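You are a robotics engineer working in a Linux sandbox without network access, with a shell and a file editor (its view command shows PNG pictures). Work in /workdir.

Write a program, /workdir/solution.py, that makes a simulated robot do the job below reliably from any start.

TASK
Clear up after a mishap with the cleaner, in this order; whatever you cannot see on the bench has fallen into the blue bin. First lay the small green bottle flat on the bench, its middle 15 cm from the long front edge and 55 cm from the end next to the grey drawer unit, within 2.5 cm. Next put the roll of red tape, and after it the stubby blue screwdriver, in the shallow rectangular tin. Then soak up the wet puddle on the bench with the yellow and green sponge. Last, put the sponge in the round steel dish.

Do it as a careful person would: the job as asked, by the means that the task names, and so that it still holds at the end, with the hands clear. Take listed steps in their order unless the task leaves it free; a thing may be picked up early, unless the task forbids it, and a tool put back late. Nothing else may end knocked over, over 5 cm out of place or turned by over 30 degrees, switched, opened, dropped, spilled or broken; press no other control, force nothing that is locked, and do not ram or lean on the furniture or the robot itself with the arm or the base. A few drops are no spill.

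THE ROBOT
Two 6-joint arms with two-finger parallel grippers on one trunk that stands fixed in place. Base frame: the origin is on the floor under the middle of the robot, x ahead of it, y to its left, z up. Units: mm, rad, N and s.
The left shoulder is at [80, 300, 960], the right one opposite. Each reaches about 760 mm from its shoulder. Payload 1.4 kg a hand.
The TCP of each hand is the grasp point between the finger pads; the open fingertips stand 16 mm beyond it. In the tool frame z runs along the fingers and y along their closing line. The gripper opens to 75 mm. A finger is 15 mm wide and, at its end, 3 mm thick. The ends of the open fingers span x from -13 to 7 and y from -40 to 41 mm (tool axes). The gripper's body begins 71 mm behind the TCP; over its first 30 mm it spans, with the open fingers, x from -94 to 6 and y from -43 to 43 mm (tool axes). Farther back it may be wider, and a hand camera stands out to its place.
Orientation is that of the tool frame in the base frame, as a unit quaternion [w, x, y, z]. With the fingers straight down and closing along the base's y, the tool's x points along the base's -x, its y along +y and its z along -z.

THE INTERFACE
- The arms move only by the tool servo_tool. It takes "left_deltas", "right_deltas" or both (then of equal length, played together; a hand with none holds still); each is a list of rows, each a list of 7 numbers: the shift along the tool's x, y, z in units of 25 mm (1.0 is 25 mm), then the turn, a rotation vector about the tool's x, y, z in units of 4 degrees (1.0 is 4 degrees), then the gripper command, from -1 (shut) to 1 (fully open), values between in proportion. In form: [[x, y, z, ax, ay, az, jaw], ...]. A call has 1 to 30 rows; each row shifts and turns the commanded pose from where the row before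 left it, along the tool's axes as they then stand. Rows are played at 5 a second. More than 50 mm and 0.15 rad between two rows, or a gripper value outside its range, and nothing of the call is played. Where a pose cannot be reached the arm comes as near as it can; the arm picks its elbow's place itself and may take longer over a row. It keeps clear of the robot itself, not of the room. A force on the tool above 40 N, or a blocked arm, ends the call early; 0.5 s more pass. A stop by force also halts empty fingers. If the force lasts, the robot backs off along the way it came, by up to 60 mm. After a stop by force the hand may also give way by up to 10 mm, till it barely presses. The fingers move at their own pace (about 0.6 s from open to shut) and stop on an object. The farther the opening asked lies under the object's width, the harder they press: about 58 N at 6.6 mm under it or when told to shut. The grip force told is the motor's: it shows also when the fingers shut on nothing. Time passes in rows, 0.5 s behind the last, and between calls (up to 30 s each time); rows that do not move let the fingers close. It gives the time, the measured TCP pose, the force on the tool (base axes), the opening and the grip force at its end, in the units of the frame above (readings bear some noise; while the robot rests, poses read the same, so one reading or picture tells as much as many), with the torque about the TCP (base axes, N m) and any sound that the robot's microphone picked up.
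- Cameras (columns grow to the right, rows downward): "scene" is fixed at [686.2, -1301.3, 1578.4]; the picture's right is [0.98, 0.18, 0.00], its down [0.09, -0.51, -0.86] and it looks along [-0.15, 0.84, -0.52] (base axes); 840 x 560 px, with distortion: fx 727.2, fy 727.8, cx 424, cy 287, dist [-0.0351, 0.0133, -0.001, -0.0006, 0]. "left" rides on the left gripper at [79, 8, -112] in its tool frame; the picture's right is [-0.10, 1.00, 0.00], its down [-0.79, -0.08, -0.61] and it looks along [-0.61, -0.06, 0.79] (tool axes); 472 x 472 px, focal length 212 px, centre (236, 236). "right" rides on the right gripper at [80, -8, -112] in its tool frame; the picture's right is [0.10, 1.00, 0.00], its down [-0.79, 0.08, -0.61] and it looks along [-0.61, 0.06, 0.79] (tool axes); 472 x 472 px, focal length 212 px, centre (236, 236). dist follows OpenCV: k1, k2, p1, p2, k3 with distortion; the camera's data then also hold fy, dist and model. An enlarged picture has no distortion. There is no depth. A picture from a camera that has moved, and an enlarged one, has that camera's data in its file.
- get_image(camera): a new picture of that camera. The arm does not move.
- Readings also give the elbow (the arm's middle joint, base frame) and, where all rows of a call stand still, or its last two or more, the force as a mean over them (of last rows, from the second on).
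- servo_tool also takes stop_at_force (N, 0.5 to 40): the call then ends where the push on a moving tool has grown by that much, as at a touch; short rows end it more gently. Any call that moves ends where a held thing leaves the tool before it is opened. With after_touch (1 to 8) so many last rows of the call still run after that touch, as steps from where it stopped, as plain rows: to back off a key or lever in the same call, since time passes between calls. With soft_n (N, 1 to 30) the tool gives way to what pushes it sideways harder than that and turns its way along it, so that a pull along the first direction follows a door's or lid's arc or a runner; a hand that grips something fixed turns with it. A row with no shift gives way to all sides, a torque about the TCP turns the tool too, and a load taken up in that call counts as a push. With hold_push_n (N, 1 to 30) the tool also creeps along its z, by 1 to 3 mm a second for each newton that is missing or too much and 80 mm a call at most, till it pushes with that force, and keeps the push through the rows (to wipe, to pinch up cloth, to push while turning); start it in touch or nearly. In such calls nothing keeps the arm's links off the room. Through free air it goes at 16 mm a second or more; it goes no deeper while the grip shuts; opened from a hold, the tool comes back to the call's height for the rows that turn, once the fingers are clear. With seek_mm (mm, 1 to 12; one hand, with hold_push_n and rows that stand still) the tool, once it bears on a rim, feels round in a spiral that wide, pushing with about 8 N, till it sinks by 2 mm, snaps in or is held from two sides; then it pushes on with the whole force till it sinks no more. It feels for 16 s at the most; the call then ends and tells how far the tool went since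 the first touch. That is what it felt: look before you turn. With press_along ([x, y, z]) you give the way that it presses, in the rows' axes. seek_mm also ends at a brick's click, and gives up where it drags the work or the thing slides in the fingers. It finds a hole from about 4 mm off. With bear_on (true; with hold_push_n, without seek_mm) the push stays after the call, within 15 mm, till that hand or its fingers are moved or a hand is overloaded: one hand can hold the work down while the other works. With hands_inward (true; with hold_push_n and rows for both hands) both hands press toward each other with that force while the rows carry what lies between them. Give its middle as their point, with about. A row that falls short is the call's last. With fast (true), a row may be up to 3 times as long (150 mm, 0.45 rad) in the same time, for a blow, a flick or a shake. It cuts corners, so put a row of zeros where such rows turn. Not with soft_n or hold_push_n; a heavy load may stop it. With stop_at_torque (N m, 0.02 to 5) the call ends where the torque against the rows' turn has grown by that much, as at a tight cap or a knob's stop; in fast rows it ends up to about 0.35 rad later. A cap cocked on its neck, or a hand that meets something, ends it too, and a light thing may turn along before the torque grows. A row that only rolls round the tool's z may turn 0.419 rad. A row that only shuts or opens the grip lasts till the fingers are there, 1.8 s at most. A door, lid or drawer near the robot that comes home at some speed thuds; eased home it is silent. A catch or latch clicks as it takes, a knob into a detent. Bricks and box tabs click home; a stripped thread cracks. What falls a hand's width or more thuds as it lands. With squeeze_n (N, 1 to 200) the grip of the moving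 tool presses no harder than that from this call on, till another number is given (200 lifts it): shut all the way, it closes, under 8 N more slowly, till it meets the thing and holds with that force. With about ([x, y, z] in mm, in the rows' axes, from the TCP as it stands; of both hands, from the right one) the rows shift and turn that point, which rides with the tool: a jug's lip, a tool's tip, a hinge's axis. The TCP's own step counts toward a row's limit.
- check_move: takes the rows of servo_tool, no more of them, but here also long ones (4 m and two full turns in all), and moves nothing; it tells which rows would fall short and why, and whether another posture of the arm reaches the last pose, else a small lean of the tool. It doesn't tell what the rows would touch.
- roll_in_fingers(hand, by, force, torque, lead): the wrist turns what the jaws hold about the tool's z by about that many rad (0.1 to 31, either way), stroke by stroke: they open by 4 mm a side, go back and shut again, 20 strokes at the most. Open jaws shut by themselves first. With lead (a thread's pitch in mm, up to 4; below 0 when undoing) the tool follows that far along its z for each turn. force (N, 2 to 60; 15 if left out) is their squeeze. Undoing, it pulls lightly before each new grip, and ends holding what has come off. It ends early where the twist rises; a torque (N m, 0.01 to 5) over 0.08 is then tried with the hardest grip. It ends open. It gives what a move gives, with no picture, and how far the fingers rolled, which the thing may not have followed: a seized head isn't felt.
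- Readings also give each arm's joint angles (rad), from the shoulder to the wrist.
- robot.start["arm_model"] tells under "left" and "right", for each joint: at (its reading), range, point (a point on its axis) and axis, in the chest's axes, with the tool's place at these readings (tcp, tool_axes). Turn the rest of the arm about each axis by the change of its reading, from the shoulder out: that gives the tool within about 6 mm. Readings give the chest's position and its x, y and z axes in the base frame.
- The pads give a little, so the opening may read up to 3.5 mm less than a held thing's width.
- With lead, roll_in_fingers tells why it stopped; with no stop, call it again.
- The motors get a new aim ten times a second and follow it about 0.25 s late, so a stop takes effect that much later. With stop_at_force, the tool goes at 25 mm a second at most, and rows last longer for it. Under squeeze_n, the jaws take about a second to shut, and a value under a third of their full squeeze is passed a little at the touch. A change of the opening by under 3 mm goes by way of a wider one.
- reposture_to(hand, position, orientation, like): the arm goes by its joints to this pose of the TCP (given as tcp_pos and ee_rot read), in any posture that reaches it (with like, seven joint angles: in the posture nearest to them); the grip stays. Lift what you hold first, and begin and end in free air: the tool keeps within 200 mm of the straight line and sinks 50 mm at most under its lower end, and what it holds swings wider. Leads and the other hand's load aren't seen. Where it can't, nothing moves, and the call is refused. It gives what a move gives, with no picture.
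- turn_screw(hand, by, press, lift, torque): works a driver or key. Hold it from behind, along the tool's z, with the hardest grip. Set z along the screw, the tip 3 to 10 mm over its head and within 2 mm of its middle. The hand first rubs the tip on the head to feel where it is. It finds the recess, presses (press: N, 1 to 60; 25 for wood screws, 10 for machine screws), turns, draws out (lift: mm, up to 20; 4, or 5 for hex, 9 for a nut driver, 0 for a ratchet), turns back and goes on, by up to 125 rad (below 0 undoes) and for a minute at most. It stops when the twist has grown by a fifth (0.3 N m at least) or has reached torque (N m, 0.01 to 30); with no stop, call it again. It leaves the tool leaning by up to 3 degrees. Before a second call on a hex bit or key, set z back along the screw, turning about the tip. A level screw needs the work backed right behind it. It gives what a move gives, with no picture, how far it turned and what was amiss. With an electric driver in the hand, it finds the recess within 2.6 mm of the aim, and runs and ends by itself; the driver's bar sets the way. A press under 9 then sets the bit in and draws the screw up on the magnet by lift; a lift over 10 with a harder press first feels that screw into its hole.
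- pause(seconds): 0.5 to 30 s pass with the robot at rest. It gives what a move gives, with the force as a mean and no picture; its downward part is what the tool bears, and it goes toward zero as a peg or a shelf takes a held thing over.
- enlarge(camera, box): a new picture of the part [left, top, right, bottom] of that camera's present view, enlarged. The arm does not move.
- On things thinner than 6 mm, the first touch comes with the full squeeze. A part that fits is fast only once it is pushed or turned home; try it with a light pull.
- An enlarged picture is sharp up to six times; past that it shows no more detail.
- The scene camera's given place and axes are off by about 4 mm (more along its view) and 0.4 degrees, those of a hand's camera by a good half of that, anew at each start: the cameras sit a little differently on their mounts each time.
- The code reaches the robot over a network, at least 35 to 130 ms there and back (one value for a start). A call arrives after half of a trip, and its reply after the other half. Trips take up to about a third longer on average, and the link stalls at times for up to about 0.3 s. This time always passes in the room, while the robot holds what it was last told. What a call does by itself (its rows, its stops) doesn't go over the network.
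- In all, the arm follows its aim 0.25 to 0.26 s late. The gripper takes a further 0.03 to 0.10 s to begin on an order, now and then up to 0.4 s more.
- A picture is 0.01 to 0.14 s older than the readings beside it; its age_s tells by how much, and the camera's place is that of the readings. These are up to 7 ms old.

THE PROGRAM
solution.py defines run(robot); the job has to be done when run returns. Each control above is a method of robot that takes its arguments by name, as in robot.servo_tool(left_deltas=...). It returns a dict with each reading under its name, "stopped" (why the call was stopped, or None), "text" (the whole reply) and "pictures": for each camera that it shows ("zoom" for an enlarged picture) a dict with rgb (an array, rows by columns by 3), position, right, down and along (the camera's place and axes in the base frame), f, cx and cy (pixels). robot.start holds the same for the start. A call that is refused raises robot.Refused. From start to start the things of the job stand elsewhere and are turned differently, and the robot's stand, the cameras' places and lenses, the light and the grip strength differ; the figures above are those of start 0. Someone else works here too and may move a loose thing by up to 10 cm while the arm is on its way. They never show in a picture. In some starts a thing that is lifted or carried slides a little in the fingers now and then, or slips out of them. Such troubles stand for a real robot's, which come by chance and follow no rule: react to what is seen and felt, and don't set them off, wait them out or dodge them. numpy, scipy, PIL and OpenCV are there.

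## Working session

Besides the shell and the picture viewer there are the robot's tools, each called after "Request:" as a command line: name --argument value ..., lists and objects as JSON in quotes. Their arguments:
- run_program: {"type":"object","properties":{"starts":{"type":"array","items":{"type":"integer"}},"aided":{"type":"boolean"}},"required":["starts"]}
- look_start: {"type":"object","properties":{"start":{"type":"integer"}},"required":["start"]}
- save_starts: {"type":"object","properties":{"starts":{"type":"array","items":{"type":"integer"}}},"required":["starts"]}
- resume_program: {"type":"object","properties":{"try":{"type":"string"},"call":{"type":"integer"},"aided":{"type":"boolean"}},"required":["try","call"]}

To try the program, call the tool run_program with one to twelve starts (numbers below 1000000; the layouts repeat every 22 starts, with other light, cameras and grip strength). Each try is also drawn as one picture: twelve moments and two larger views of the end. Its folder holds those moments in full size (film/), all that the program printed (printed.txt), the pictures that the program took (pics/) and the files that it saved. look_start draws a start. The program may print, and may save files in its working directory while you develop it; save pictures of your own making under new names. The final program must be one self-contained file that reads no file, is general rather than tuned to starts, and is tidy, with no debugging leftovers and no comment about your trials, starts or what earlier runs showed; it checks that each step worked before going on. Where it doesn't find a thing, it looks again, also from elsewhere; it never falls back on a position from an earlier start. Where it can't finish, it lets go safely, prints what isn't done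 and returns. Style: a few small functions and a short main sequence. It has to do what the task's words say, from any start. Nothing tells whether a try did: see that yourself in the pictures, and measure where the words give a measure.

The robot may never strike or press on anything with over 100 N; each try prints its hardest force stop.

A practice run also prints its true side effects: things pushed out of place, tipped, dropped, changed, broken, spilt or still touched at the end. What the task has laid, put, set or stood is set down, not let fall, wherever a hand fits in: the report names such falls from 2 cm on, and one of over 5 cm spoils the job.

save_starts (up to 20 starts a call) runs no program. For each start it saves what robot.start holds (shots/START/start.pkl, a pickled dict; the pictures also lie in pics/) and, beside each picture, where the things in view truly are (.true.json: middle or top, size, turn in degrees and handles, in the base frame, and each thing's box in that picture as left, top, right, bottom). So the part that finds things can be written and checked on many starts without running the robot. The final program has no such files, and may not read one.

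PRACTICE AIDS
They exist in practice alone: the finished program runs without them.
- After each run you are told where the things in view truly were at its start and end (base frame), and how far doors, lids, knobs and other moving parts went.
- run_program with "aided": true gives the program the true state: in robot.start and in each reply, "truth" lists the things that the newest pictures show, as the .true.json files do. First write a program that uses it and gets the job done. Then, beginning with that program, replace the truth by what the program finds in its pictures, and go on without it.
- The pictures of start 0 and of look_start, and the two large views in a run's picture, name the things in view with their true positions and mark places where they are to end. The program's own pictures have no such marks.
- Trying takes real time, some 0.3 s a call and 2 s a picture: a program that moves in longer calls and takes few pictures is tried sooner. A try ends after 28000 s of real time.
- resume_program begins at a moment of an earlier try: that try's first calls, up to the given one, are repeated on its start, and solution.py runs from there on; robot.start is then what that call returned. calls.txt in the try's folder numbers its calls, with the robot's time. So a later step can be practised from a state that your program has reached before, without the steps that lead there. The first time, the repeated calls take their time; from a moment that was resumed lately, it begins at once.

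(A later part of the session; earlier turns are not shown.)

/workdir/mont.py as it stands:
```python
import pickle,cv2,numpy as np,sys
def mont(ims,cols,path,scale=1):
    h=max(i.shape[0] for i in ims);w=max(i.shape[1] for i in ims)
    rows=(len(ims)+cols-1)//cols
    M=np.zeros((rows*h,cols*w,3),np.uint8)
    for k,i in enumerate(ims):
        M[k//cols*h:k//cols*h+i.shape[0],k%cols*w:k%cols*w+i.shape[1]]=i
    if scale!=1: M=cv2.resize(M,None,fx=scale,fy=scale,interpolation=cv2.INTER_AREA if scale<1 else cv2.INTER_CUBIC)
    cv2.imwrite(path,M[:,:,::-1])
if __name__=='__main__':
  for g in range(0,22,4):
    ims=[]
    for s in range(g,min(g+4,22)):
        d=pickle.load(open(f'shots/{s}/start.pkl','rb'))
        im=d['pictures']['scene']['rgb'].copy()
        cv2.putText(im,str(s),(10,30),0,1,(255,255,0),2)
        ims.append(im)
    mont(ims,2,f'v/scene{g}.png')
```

View /workdir/v/scene0.png

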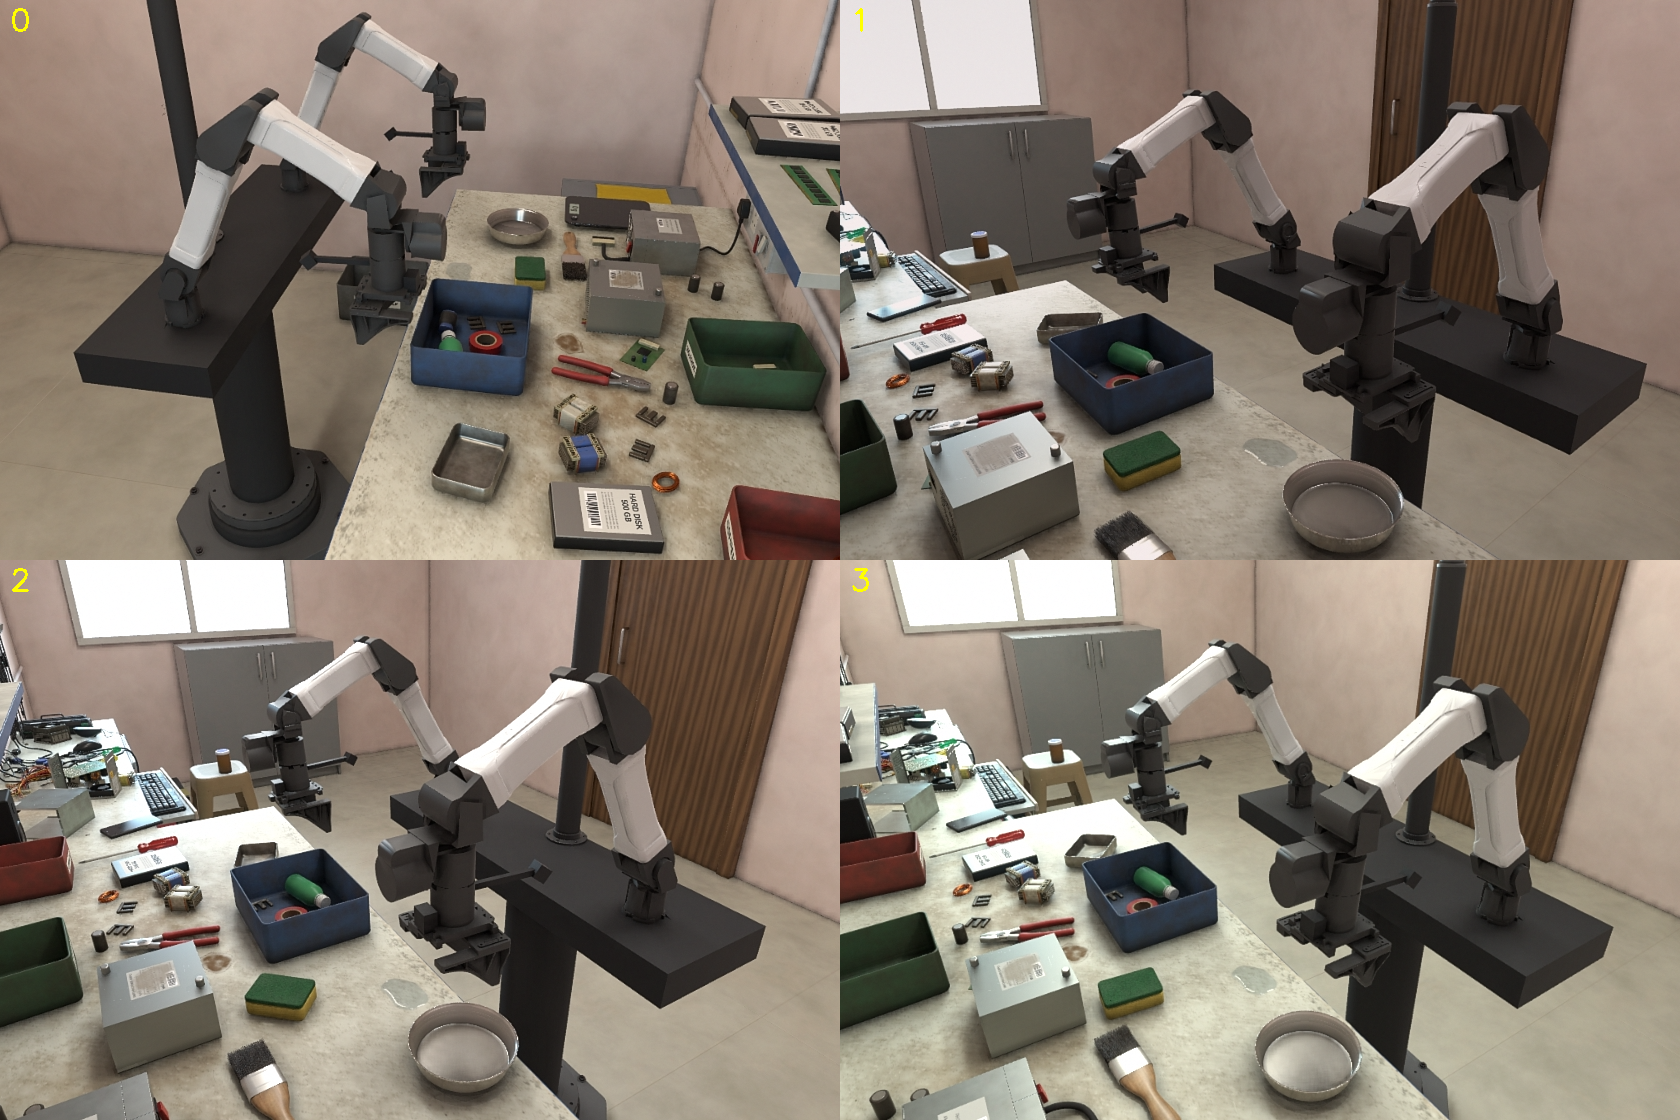

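View /workdir/v/scene4.png

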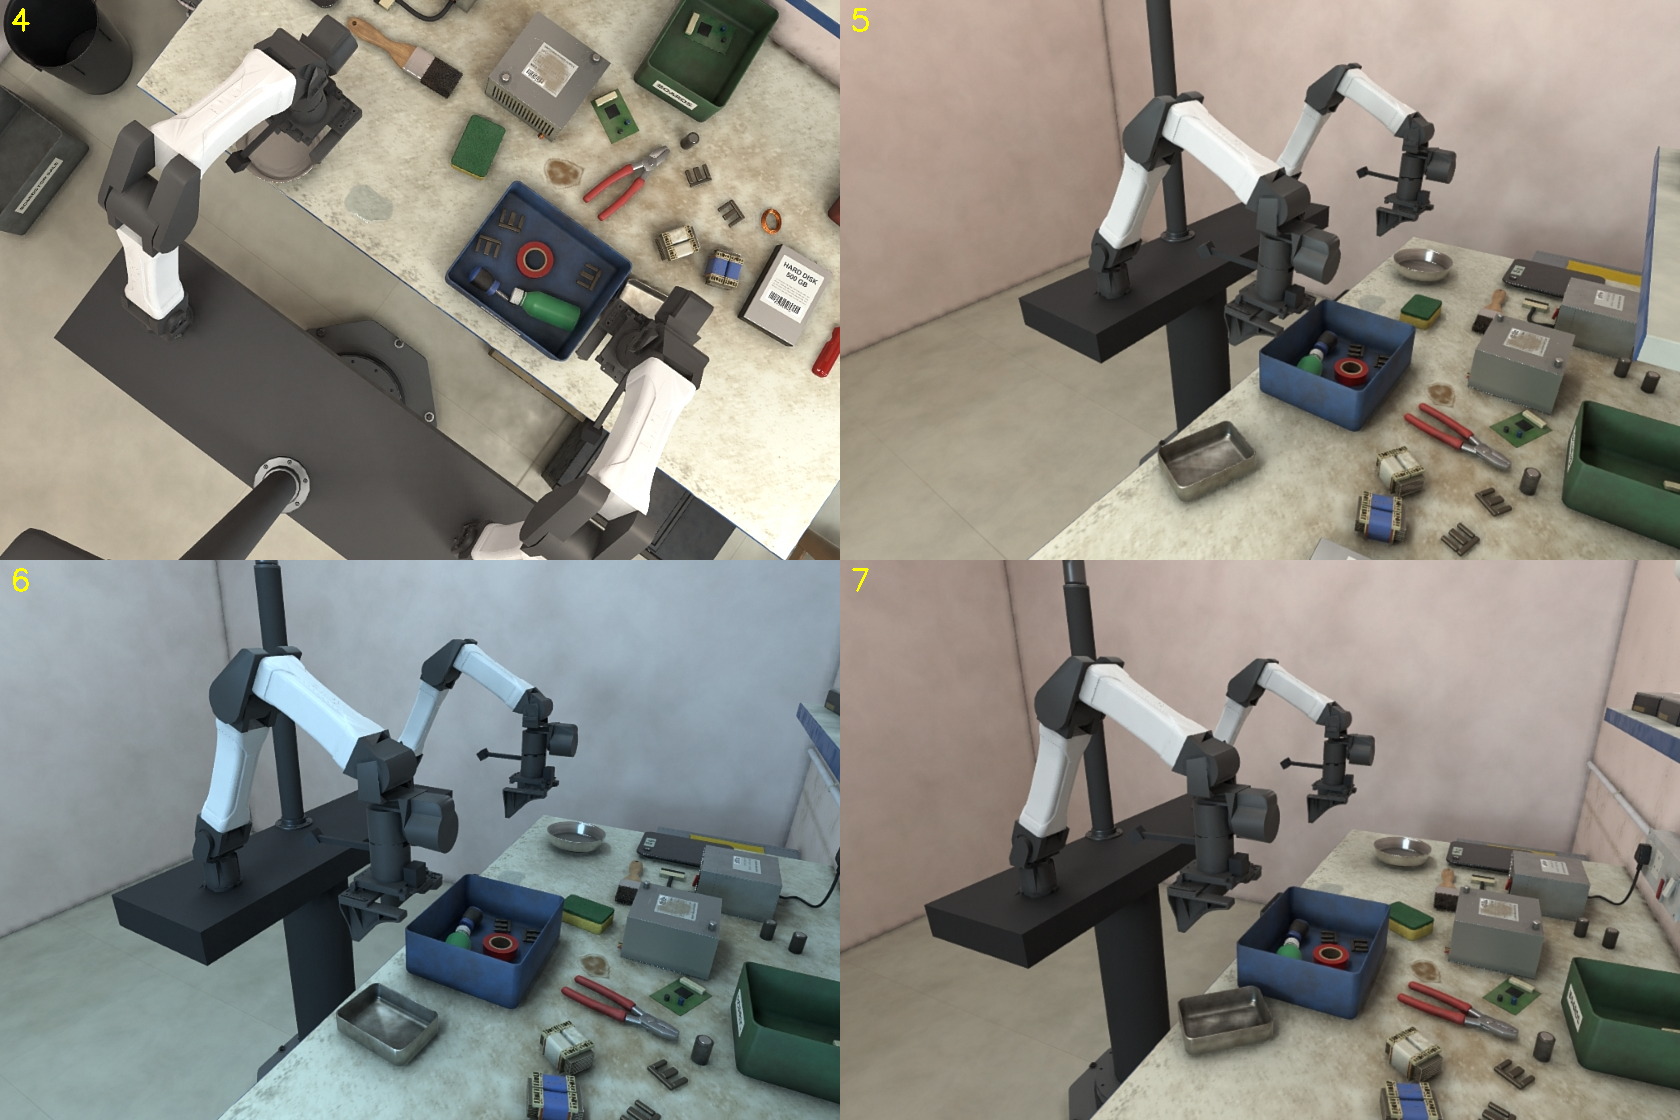

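```bash
cd /workdir; python3 - <<'E'
import json,pickle,cv2,numpy as np
from mont import mont
for s in range(22):
    th={}
    for c in ['scene','left','right']:
        for t in json.load(open(f'shots/{s}/pics/000_{c}.true.json'))['things']:
            th[t['name']]=t
    b=np.array(th['steel bin']['centre'][:2])
    def r(n):
        t=th.get(n)
        if not t: return None
        return tuple((np.array(t['centre'][:2])-b).astype(int).tolist())+(t.get('yaw'),)
    c=np.array(th['sponge']['corners'])[:,:2]
    e=[c[1]-c[0],c[2]-c[1]];e=max(e,key=np.linalg.norm)
    print(s,b,'bottle',r('cleaner bottle'),'tape',r('insulating tape'),'sd',r('stubby screwdriver'),'tin',r('cleaner tin'),'dish',r('screw dish'),'sp',r('sponge'),round(np.degrees(np.arctan2(e[1],e[0]))%180))
ims=[]
for s in range(8,22):
    d=pickle.load(open(f'shots/{s}/start.pkl','rb'))
    im=d['pictures']['scene']['rgb'].copy()
    cv2.putText(im,str(s),(10,30),0,1,(255,255,0),2)
    ims.append(im)
mont(ims,4,'v/rest.png',0.55)
E
```

```text
0 [ 570. -180.] bottle (-36, -49, -166.0) tape (21, 12, -90.0) sd (-60, 40, -90.0) tin (33, -304, -100.0) dish (46, 497, -5.0) sp (88, 293, None) 94
1 [ 520. -180.] bottle (-36, -49, -166.0) tape (21, 12, -90.0) sd (-60, 40, -90.0) tin (-10, -291, 146.0) dish (-42, 475, 92.0) sp (99, 219, None) 177
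2 [ 520. -130.] bottle (-36, -49, -166.0) tape (21, 12, -90.0) sd (-60, 40, -90.0) tin (8, -274, -110.0) dish (-69, 470, 15.0) sp (110, 227, None) 138
3 [ 520. -180.] bottle (-36, -49, -166.0) tape (21, 12, -90.0) sd (-60, 40, -90.0) tin (31, -299, -127.0) dish (-32, 509, 11.0) sp (130, 239, None) 174
4 [ 470. -130.] bottle (-36, -49, -166.0) tape (21, 12, -90.0) sd (-60, 40, -90.0) tin (56, -202, -82.0) dish (-73, 483, 17.0) sp (121, 205, None) 12
5 [ 520. -180.] bottle (-36, -49, -166.0) tape (21, 12, -90.0) sd (-60, 40, -90.0) tin (-55, -309, -113.0) dish (-28, 518, 87.0) sp (50, 299, None) 89
6 [ 520. -130.] bottle (-36, -49, -166.0) tape (21, 12, -90.0) sd (-60, 40, -90.0) tin (-47, -247, 173.0) dish (8, 563, 171.0) sp (124, 197, None) 168
7 [ 570. -180.] bottle (-36, -49, -166.0) tape (21, 12, -90.0) sd (-60, 40, -90.0) tin (-71, -208, 41.0) dish (49, 555, 97.0) sp (118, 198, None) 149
8 [ 520. -180.] bottle (-36, -49, -166.0) tape (21, 12, -90.0) sd (-60, 40, -90.0) tin (-81, -294, 167.0) dish (11, 546, -162.0) sp (93, 212, None) 176
9 [ 470. -180.] bottle (-36, -49, -166.0) tape (21, 12, -90.0) sd (-60, 40, -90.0) tin (10, -366, -68.0) dish (26, 494, -58.0) sp (126, 232, None) 93
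10 [ 520. -130.] bottle (-36, -49, -166.0) tape (21, 12, -90.0) sd (-60, 40, -90.0) tin (26, -329, -48.0) dish (-31, 482, 47.0) sp (121, 214, None) 172
11 [ 570. -180.] bottle (-36, -49, -166.0) tape (21, 12, -90.0) sd (-60, 40, -90.0) tin (-70, -258, -141.0) dish (11, 520, -171.0) sp (118, 213, None) 140
12 [ 520. -180.] bottle (-36, -49, -166.0) tape (21, 12, -90.0) sd (-60, 40, -90.0) tin (8, -377, -101.0) dish (-15, 502, -115.0) sp (109, 236, None) 168
13 [ 470. -180.] bottle (-36, -49, -166.0) tape (21, 12, -90.0) sd (-60, 40, -90.0) tin (-47, -343, 92.0) dish (-58, 496, 148.0) sp (114, 228, None) 119
14 [ 570. -180.] bottle (-36, -49, -166.0) tape (21, 12, -90.0) sd (-60, 40, -90.0) tin (-55, -192, 171.0) dish (16, 562, 98.0) sp (72, 290, None) 12
15 [ 520. -130.] bottle (-36, -49, -166.0) tape (21, 12, -90.0) sd (-60, 40, -90.0) tin (-75, -269, -107.0) dish (-27, 452, -10.0) sp (106, 226, None) 146
16 [ 520. -230.] bottle (-36, -49, -166.0) tape (21, 12, -90.0) sd (-60, 40, -90.0) tin (46, -312, 159.0) dish (24, 499, -73.0) sp (123, 221, None) 151
17 [ 520. -180.] bottle (-36, -49, -166.0) tape (21, 12, -90.0) sd (-60, 40, -90.0) tin (-81, -325, -131.0) dish (-38, 464, 156.0) sp (44, 303, None) 10
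18 [ 520. -130.] bottle (-36, -49, -166.0) tape (21, 12, -90.0) sd (-60, 40, -90.0) tin (-41, -210, -51.0) dish (10, 466, 68.0) sp (129, 206, None) 149
19 [ 470. -180.] bottle (-36, -49, -166.0) tape (21, 12, -90.0) sd (-60, 40, -90.0) tin (15, -326, -132.0) dish (4, 520, 23.0) sp (122, 217, None) 12
20 [ 470. -130.] bottle (-36, -49, -166.0) tape (21, 12, -90.0) sd (-60, 40, -90.0) tin (-62, -317, -29.0) dish (47, 574, -7.0) sp (118, 227, None) 32
21 [ 520. -180.] bottle (-36, -49, -166.0) tape (21, 12, -90.0) sd (-60, 40, -90.0) tin (-80, -345, -25.0) dish (13, 541, -170.0) sp (64, 295, None) 19
```

View /workdir/v/rest.png

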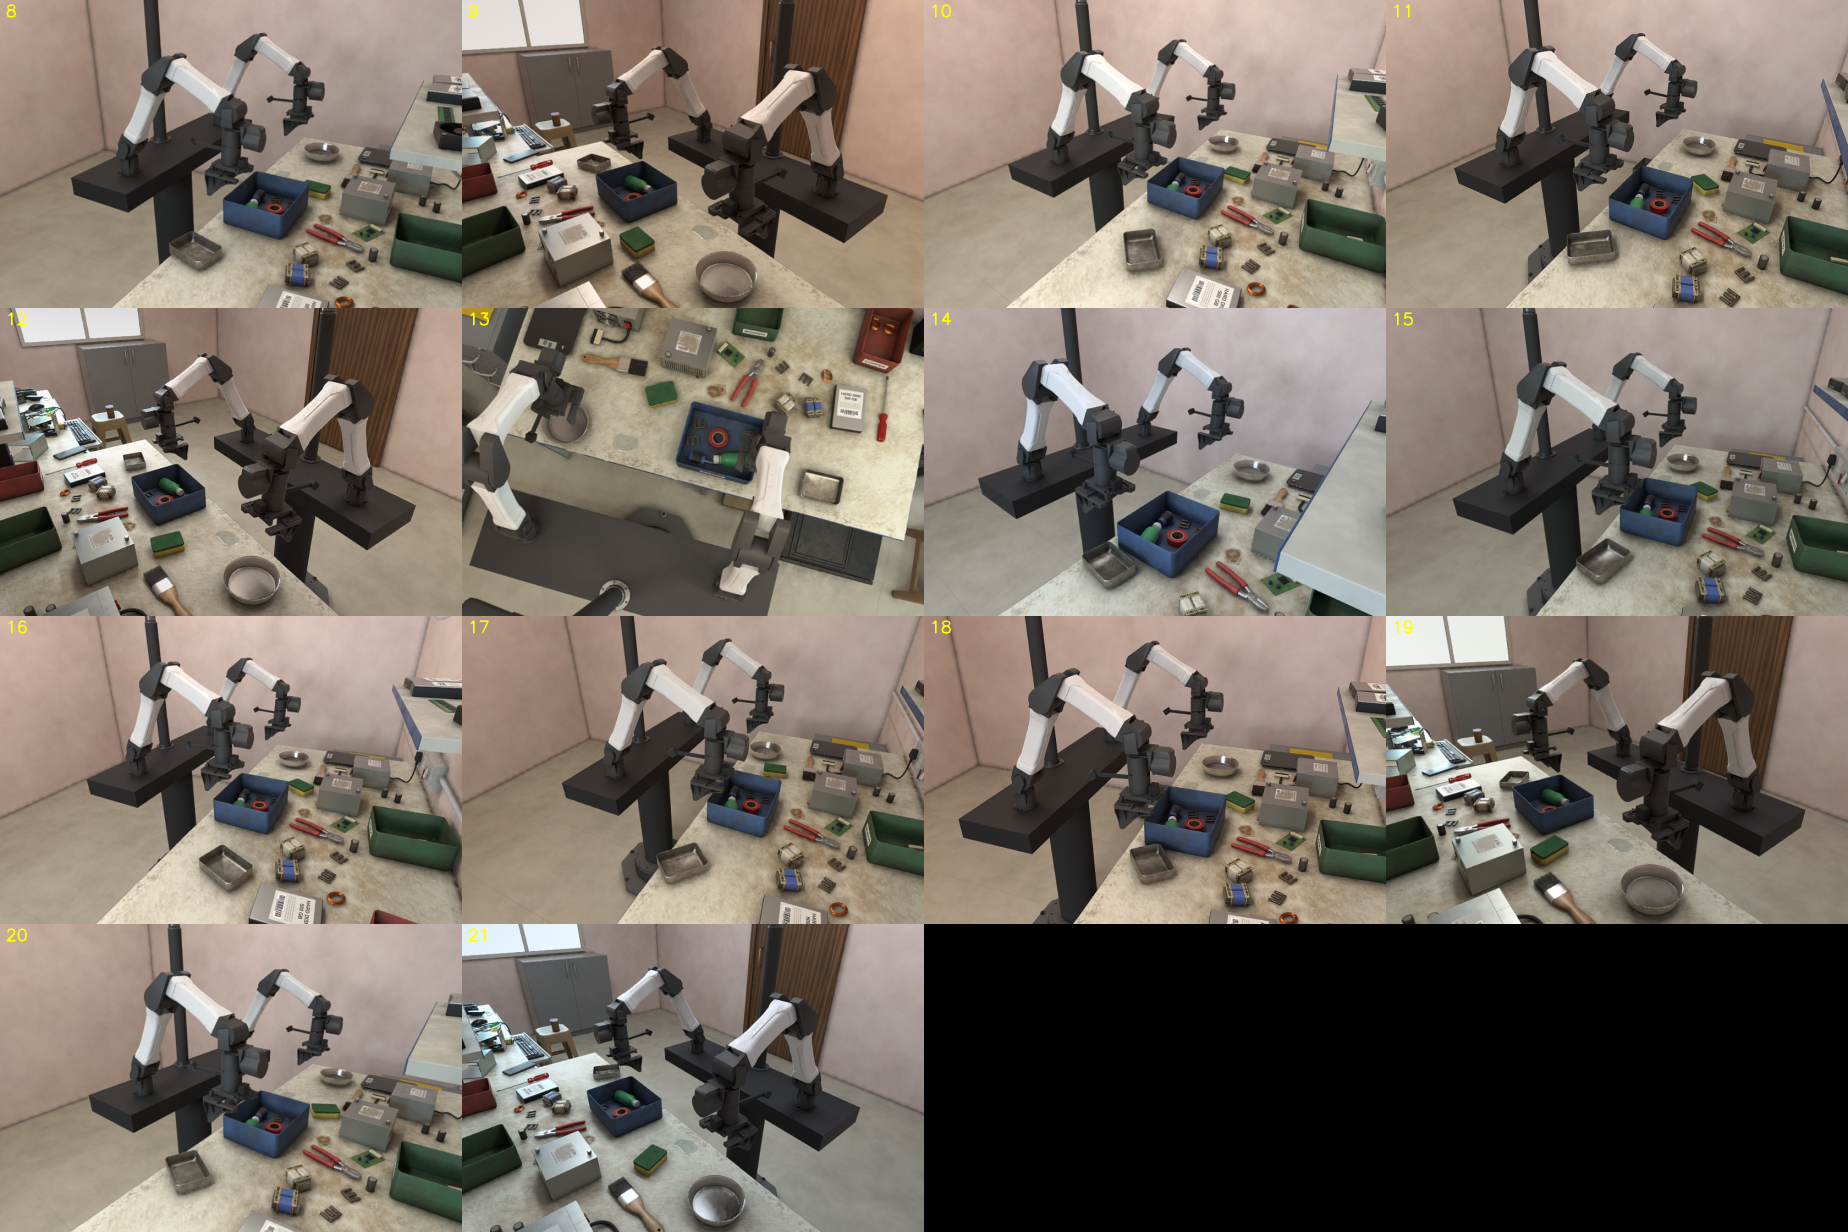

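```bash
cd /workdir; cat > explib.py <<'E'
import numpy as np, pickle, time
from scipy.spatial.transform import Rotation as Rot
class Rec:
    def __init__(s,robot):
        s.r=robot; s.log=[('start',{},robot.start)]; s.last=robot.start; s.start=robot.start
    def __getattr__(s,n):
        def f(**k):
            o=getattr(s.r,n)(**k); s.log.append((n,k,o))
            if 'left_tcp_pos' in o: s.last=o
            return o
        return f
    def save(s):
        pickle.dump(s.log,open('log.pkl','wb'))
def pose(r,h):
    q=r[h+'_ee_rot']; return np.array(r[h+'_tcp_pos'],float),Rot.from_quat([q[1],q[2],q[3],q[0]])
DOWN=Rot.from_matrix(np.diag([-1.,1,-1]))
def ori(yaw,tilt=0,az=0):
    az=np.radians(az)
    return Rot.from_rotvec(np.radians(tilt)*np.array([np.sin(az),-np.cos(az),0]))*Rot.from_euler('z',yaw,degrees=True)*DOWN
def rows(p0,R0,p1,R1,jaw,step=30,ang=0.12):
    rv=(R0.inv()*R1).as_rotvec()
    n=int(max(1,np.ceil(np.linalg.norm(p1-p0)/step),np.ceil(np.linalg.norm(rv)/ang)))
    out=[];R=R0
    for i in range(n):
        out.append([*(R.inv().apply((p1-p0)/n)/25),*(np.degrees(rv/n)/4),jaw]); R=R*Rot.from_rotvec(rv/n)
    return [[float(x) for x in r] for r in out]
E
cat explib.py > solution.py; cat >> solution.py <<'E'
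def run(robot):
    r=Rec(robot)
    cmd={h:pose(r.last,h) for h in ('left','right')}
    def go(h,p,R,jaw=1,pic=True):
        p=np.array(p,float)
        rw=rows(*cmd[h],p,R,jaw)
        o=r.servo_tool(**{h+'_deltas':rw}); cmd[h]=(p,R)
        pm,Rm=pose(o,h)
        print(h,p,'err',(pm-p).round(1),np.degrees((Rm*R.inv()).as_rotvec()).round(1),o['stopped'],o[h+'_ft_force'],o['clock'],list(o.get('pictures',{})))
        o=r.pause(seconds=1.0)
        pm,Rm=pose(o,h)
        print('     after pause',(pm-p).round(1),np.degrees((Rm*R.inv()).as_rotvec()).round(1),o[h+'_ft_force'],o[h+'_joint angles'])
        if pic: r.get_image(camera=h)
    o=r.servo_tool(right_deltas=[[0,0,0,0,0,0,1]])
    print(o['text']); print(o.keys())
    print(r.check_move(right_deltas=[[-8,0,0,0,0,0,1]])['text'])
    go('right',[450,-300,950],ori(0,10))
    go('right',[560,-180,980],ori(0,25,15))
    go('right',[560,-180,930],ori(0,20,15))
    go('right',[520,-180,930],ori(90,15,15))
    o=r.get_image(camera='scene'); print(o['text'])
    o=r.enlarge(camera='scene',box=[330,150,630,400]); print(o['text']); print({k:(v.shape if k=='rgb' else v) for k,v in o['pictures']['zoom'].items()})
    go('right',[520,-180,880],ori(90,5,15))
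    go('right',[520,-180,930],ori(0,15,15))
    go('right',[520,-180,930],ori(-90,15,15))
    o=r.enlarge(camera='scene',box=[330,150,630,400])
    go('right',[520,-180,880],ori(-90,5,15))
    o=r.enlarge(camera='right',box=[0,0,472,472]); print({k:(v.shape if k=='rgb' else v) for k,v in o['pictures']['zoom'].items()})
    go('right',[520,-180,930],ori(0,15,15))
    go('right',[580,-450,930],ori(0,20,-15))
    go('right',[580,-450,850],ori(0,20,-15))
    go('left',[560,150,950],ori(0,25,-15))
    go('left',[560,100,860],ori(0,20,-20))
    go('left',[520,100,820],ori(0,10,-20))
    go('left',[560,150,950],ori(0,25,-15))
    go('left',[560,450,950],ori(0,25,15))
    r.save()
E
```

```text
(no output)
```

Request:
run_program --starts '[0]' --aided true

```text
start 0: the program ran to its end; ended at 59 s after 54 calls; force stops 0; side effects: none; picture: runs/003_start0/film.png
truly, at the start (base frame, mm): cleaner bottle middle [534.0, -229.0, 786.0], turned -166.0 degrees; wide bench top top [650.0, -120.0, 760.0], turned -90.0 degrees; insulating tape middle [591.0, -168.0, 773.0], turned -90.0 degrees; cleaner tin middle [603.0, -484.0, 776.0], turned -100.0 degrees; stubby screwdriver middle [510.0, -140.0, 780.0], turned -90.0 degrees; sponge middle [658.0, 113.0, 776.0]; screw dish middle [616.0, 317.0, 781.0], turned -5.0 degrees; bottle cap middle [521.0, -179.0, 786.0], turned -166.0 degrees; steel bin middle [570.0, -180.0, 802.0], turned -90.0 degrees; core offcut middle [625.0, -261.0, 767.0], turned 8.0 degrees; core offcut middle [564.0, -90.0, 767.0], turned 109.0 degrees; core offcut middle [624.0, -96.0, 767.0], turned -71.0 degrees; choke core middle [756.0, -347.0, 778.0], turned -125.0 degrees; copper coil middle [752.0, -360.0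, 778.0], turned -125.0 degrees; dust brush middle [750.0, 230.0, 768.0], turned -86.0 degrees; copper coil middle [766.0, -339.0, 778.0], turned -125.0 degrees
truly, at the end (base frame, mm): cleaner bottle middle [534.0, -229.0, 786.0], turned -166.0 degrees; wide bench top top [650.0, -120.0, 760.0], turned -90.0 degrees; insulating tape middle [591.0, -168.0, 773.0], turned -90.0 degrees; cleaner tin middle [603.0, -484.0, 776.0], turned -100.0 degrees; stubby screwdriver middle [510.0, -140.0, 780.0], turned -90.0 degrees; sponge middle [658.0, 113.0, 776.0]; screw dish middle [616.0, 317.0, 781.0], turned -5.0 degrees; core offcut middle [625.0, -261.0, 767.0], turned 8.0 degrees; choke core middle [765.0, -442.0, 778.0], turned -70.0 degrees; copper coil middle [765.0, -429.0, 778.0], turned -70.0 degrees; copper coil middle [752.0, -360.0, 778.0], turned -125.0 degrees; choke core middle [756.0, -347.0, 778.0], turned -125.0 degrees; copper coil middle [773.0, -452.0, 778.0], turned -70.0 degrees; copper coil middle [766.0, -339.0, 778.0], turned -125.0 degrees; steel yoke middle [781.0, -365.0, 778.0], turned -125.0 degrees; steel yoke middle [794.0, -431.0, 778.0], turned -70.0 degrees
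[0.2 0.7 0.5] None [12.3, 3.8, 2.8] 20.9 []
     after pause [-1.1  1.9 -6.5] [0.2 0.8 0.4] [6.3, 2.0, 0.5] [0.234, 0.777, 0.0, 0.96, 1.154, 1.555, 0.229]
right [ 520. -180.  930.] err [-0.3  0.  -6. ] [-0.3  0.7  0.4] None [10.7, 2.2, 1.9] 25.9 []
     after pause [-1.1 -0.3 -5.9] [-0.3  0.7  0.4] [4.5, 1.2, 0.8] [0.154, 0.543, 0.0, 1.395, 0.956, 1.543, 1.723]
right [ 520. -180.  880.] err [-1.5 -1.   2. ] [ 0.2 -0.4  0.1] None [-6.7, -0.4, -0.8] 28.6 []
     after pause [-1.5 -1.   2.1] [ 0.2 -0.4  0.1] [-4.6, -0.9, -0.4] [0.157, 0.712, 0.0, 1.255, 1.077, 1.559, 1.728]
{'position': array([ 499.5, -104.1,  995.6]), 'right': array([0.9907, 0.0982, 0.094 ]), 'down': array([ 0.0231, -0.8032,  0.5953]), 'along': array([ 0.1339, -0.5875, -0.798 ]), 'f': 212.2, 'cx': 236.0, 'cy': 236.0, 'age_s': 0.046, 'rgb': (472, 472, 3)}
right [ 520. -180.  930.] err [-0.6 -1.2 -3.7] [-0.2  0.4 -0.6] None [-9.8, -2.8, -3.3] 33.9 []
     after pause [-0.4 -1.1 -3.3] [-0.1  0.3 -0.5] [-2.8, -1.4, -1.6] [0.23, 0.77, 0.0, 0.962, 1.155, 1.567, 0.239]
right [ 580. -450.  930.] err [-4.5 16.   5.7] [ 0.4 -0.6 -0.1] None [-5.0, 1.7, 0.0] 38.1 []
     after pause [-4.4 15.9  5.9] [ 0.4 -0.7 -0.2] [-3.9, 1.6, 0.2] [-0.236, 1.103, 0.0, 0.312, 1.367, 1.573, -0.23]
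right [ 580. -450.  850.] err [-7.3 16.9 -9.1] [ 0.8  1.1 -0. ] None [5.3, -2.4, 0.8] 40.8 []
     after pause [-7.2 17.  -8.9] [ 0.8  1.1 -0. ] [4.1, -1.7, -0.2] [-0.234, 0.998, 0.0, 0.895, 0.922, 1.573, -0.232]
left [560. 150. 950.] err [-1.7  1.4  5.9] [-0.2 -0.2 -0.5] None [-8.7, 2.3, -4.1] 44.6 []
     after pause [-1.6  1.2  6.1] [-0.2 -0.2 -0.5] [-5.5, 2.2, -2.4] [0.267, 0.787, 0.0, 0.843, 1.068, 1.567, 0.26]
left [560. 100. 860.] err [-0.9  3.4  4.7] [ 0.1  0.  -0.1] None [-7.2, 2.5, -0.1] 47.6 []
     after pause [-0.9  3.4  4.5] [ 0.1  0.  -0.2] [-6.0, 2.1, -0.7] [0.347, 0.991, 0.0, 0.819, 0.983, 1.571, 0.344]
left [520. 100. 820.] err [3.1 0.1 7.1] [-0.5 -0.8 -0.2] None [3.3, -0.7, 1.0] 50.1 []
     after pause [3.1 0.5 6.7] [-0.3 -0.8 -0.2] [-1.4, 0.4, 1.4] [0.377, 1.042, 0.0, 0.859, 1.051, 1.574, 0.374]
left [560. 150. 950.] err [ -0.8   0.  -11.3] [0.5 1.1 0.4] None [-4.8, 1.0, -3.3] 53.3 []
     after pause [ -0.6   0.2 -10.9] [0.5 1.  0.4] [0.6, -1.2, -1.7] [0.272, 0.82, 0.0, 0.846, 1.058, 1.58, 0.276]
left [560. 450. 950.] err [-2.1 -1.   3.6] [ 0.2 -0.3  0.1] None [-9.6, -2.7, -4.0] 57.5 []
     after pause [-2.2 -0.6  3.8] [ 0.2 -0.3  0.3] [-6.9, -1.7, -2.4] [-0.271, 0.784, 0.0, 0.859, 1.056, 1.571, -0.265]
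```

```bash
cd /workdir; ls runs/003_start0 runs/003_start0/pics | head -70; head -c 5000 runs/003_start0/printed.txt; python3 - <<'E'
import pickle,cv2
from mont import mont
L=pickle.load(open('runs/003_start0/log.pkl','rb'))
ims=[]
for i,(n,k,o) in enumerate(L):
    if n=='get_image' and k['camera']!='scene':
        im=o['pictures'][k['camera']]['rgb'].copy(); cv2.putText(im,str(i),(10,30),0,1,(255,255,0),2); ims.append(im)
mont(ims,4,'v/a.png')
E
```

```text
runs/003_start0:
calls.txt
film
film.png
log.pkl
pics
printed.txt
solution.py

runs/003_start0/pics:
000_left.json
000_left.png
000_right.json
000_right.png
000_scene.json
000_scene.png
005_right.json
005_right.png
009_right.json
009_right.png
012_right.json
012_right.png
016_right.json
016_right.png
017_scene.json
017_scene.png
018_zoom.json
018_zoom.png
021_right.json
021_right.png
025_right.json
025_right.png
029_right.json
029_right.png
030_zoom.json
030_zoom.png
033_right.json
033_right.png
034_zoom.json
034_zoom.png
038_right.json
038_right.png
042_right.json
042_right.png
045_right.json
045_right.png
049_left.json
049_left.png
052_left.json
052_left.png
056_left.json
056_left.png
059_left.json
059_left.png
063_left.json
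063_left.png
clock: 0.8
left_tcp_pos: [396.6, 300.4, 885.7]
left_ee_rot: [0.0, 0.0, 1.0, -0.004]
left_ft_force: [-0.5, 0.1, -0.3]
left_mean force: [0.13, 0.21, -0.12]
left_wrist_torque: [0.03, -0.02, 0.0]
left_opening: 74.9
left_finger_force: 0.1
left_joint angles: [-0.005, 0.466, 0.0, 1.627, 1.051, 1.562, -0.005]
left_elbow: [196.8, 300.5, 1195.8]
right_tcp_pos: [397.4, -300.9, 884.8]
right_ee_rot: [0.001, 0.0, 1.0, 0.004]
right_ft_force: [-0.2, 0.0, -0.2]
right_mean force: [-0.03, -0.23, 0.18]
right_wrist_torque: [-0.02, 0.01, 0.03]
right_opening: 74.9
right_finger_force: 0.1
right_joint angles: [-0.005, 0.466, 0.0, 1.628, 1.045, 1.564, -0.005]
right_elbow: [199.5, -302.7, 1199.1]
right joints allow a turn about the tool's z of: [2.094, -2.094]
chest position: [-0.1, 0.0, 960.0]
chest axes: [[1.0, 0.0, 0.0], [0.0, 1.0, 0.0], [0.0, 0.0, 1.0]]
dict_keys(['stopped', 'text', 'clock', 'left_tcp_pos', 'left_ee_rot', 'left_ft_force', 'left_mean force', 'left_wrist_torque', 'left_opening', 'left_finger_force', 'left_joint angles', 'left_elbow', 'right_tcp_pos', 'right_ee_rot', 'right_ft_force', 'right_mean force', 'right_wrist_torque', 'right_opening', 'right_finger_force', 'right_joint angles', 'right_elbow', "right joints allow a turn about the tool's z of", 'chest position', 'chest axes', 'truth', 'pictures'])
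right hand would fall short: row 1 (row 1: joint 4 at its end (1 is at the shoulder); short by 75.0 mm and 0.0 rad; no clear posture reaches the last pose from here; it does with the tool turned by [0.367, -0.367, 0.0] rad about the base axes)
right [ 450. -300.  950.] err [-0.5 -0.4 -0.2] [0.1 0.1 0. ] None [-7.5, -0.7, -2.9] 2.0 []
     after pause [-0.3 -0.4  0. ] [0.2 0.  0. ] [-4.5, -0.7, -2.0] [-0.002, 0.468, 0.0, 1.347, 1.152, 1.567, -0.003]
right [ 560. -180.  980.] err [-0.9 -1.9  3.2] [-0.2 -0.3 -0.1] None [-13.8, -2.9, -5.7] 5.5 []
     after pause [-0.7 -2.1  3.6] [-0.1 -0.5  0.1] [-6.4, -1.0, -3.3] [0.208, 0.791, 0.0, 0.724, 1.183, 1.55, 0.211]
right [ 560. -180.  930.] err [-1.5 -2.   5. ] [ 0.2 -0.7  0.1] None [4.0, 0.6, 3.2] 8.1 []
     after pause [-1.6 -2.   4.6] [ 0.2 -0.6  0.1] [0.7, -0.7, 1.0] [0.208, 0.853, 0.0, 0.794, 1.134, 1.552, 0.209]
right [ 520. -180.  930.] err [-0.3 -1.  -6.5] [-0.1  1.  -0.4] None [2.9, -0.1, 0.5] 13.1 []
     after pause [-0.4 -0.9 -6.3] [-0.   0.9 -0.3] [5.7, 2.6, 0.4] [0.347, 0.639, 0.0, 1.22, 1.038, 1.59, -1.22]
taken
2.25 times; it has an f, cx and cy of its own
{'position': array([  686.2, -1301.3,  1578.4]), 'right': array([0.9839, 0.1789, 0.    ]), 'down': array([ 0.0925, -0.5084, -0.8561]), 'along': array([-0.1532,  0.8423, -0.5167]), 'f': 1636.2, 'cx': 292.9, 'cy': 308.8, 'age_s': 0.118, 'rgb': (564, 840, 3)}
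right [ 520. -180.  880.] err [0.1 0.  1.9] [-0.1 -0.6 -0.2] None [0.1, -0.9, -0.2] 15.9 []
     after pause [ 0.2 -0.1  1.7] [-0.1 -0.6 -0.2] [-4.4, -0.8, -0.2] [0.346, 0.826, 0.0, 1.054, 1.168, 1.583, -1.222]
right [ 520. -180.  930.] err [-1.   1.8 -6.2] [0.2 0.7 0.5] None [12.3, 3.8, 2.8] 20.9 []
     after pause [-1.1  1.9 -6.5] [0.2 0.8 0.4] [6.3, 2.0, 0.5] [0.234, 0.777, 0.0, 0.96, 1.154, 1.555, 0.229]
right [ 520. -180.  930.] err [-0.3  0.  -6. ] [-0.3  0.7  0.4] None [10.7, 2.2, 1.9] 25.9 []
     after pause [-1.1 -0.3 -5.9] [-0.3  0.7  0.4] [4.5, 1.2, 0.8] [0.154, 0.543, 0.0, 1.395, 0.956, 1.543, 1.723]
right [ 520. -180.  880.] err [-1.5 -1.   2. ] [ 0.2 -0.4  0.1] None [-6.7, -0.4, -0.8] 28.6 []
     after pause [-1.5 -1.   2.1] [ 0.2 -0.4  0.1] [-4.6, -0.9, -0.4] [0.157, 0.712, 0.0, 1.255, 1.077, 1.559, 1.728]
{'position': array([ 499.5, -104.1,  995.6]), 'right': array([0.9907, 0.0982, 0.094 ]), 'down': array([ 0.0231, -0.8032,  0.5953]), 'along': array([ 0.1339, -0.5875, -0.798 ]), 'f': 212.2, 'cx': 236.0, 'cy': 236.0, 'age_s': 0.046, 'rgb': (472, 472, 3)}
right [ 520. -180.  930.] err [-0.6 -1.2 -3.7] [-0.2  0.4 -0.6] None [-9.8, -2.8, -3.3] 33.9 []
     after pause [-0.4 -1.1 -3.3] [-0.1  0.3 -0.5] [-2.8, -1.4, -1.6] [0.23, 0.77, 0.0, 0.962, 1.155, 1.567, 0.239]
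right [ 580. -450.  930.] err [-4.5 16.   5.7] [ 0.4 -0.6 -0.1] None [-5.0, 1.7, 0.0] 38.1 []
     after pause [-4.4 15.9  5.9] [ 0.4 -0.7 -0.2] [-3.9, 1.6, 0.2] [-0.236, 1.103, 0.0, 0.312, 1.367, 1.573, -0.23]
right [ 580. -450.  850.] err [-7.3 16.9 -9.1] [ 0.8  1.1 -0. ] None [5.3, -2.4, 0.8] 40.8 []
     after pause [-7.2 17.  -8.9] [ 0.8  1.1 -0. ] [4.1, -1.7, -0.2] [-0.234, 0.998, 0.0, 0.895, 0.922, 1.573, -0.232]
left [560. 150. 950.] err [-1.7  1.4  5.9] [-0.2 -0.2 -0.5] None [-8.7, 2.3, -4.1] 44.6 []
     after pause [-1.6  1.2  6.1] [-0.2 -0.2 -0.5] [-5.5, 2.2, -2.4] [0.267, 0.787, 0.0, 0.843, 1.068, 1.567, 0.26]
left [560. 100. 860.] err [-0.9  3.4  4.7] [ 0.1  0.  -0.1] None [-7.2, 2.5, -0.1] 47.6 []
     after pause [-0.9  3.4  4.5] [ 0.1  0.  -0.2] [-6.0, 2.1, -0.7] [0.347, 0.991, 0.0, 0.819, 0.983, 1.571, 0.344]
left [520. 100. 820.] err [3.1 0.1 7.1] [-0.5 -0.8 -0.2] None [3.3, -0.7, 1.0] 50.1 []
     after pause [3.1 0.5 6.7] [-0.3 -0.8 -0.2] [-1.4, 0.4, 1.4] [0
```

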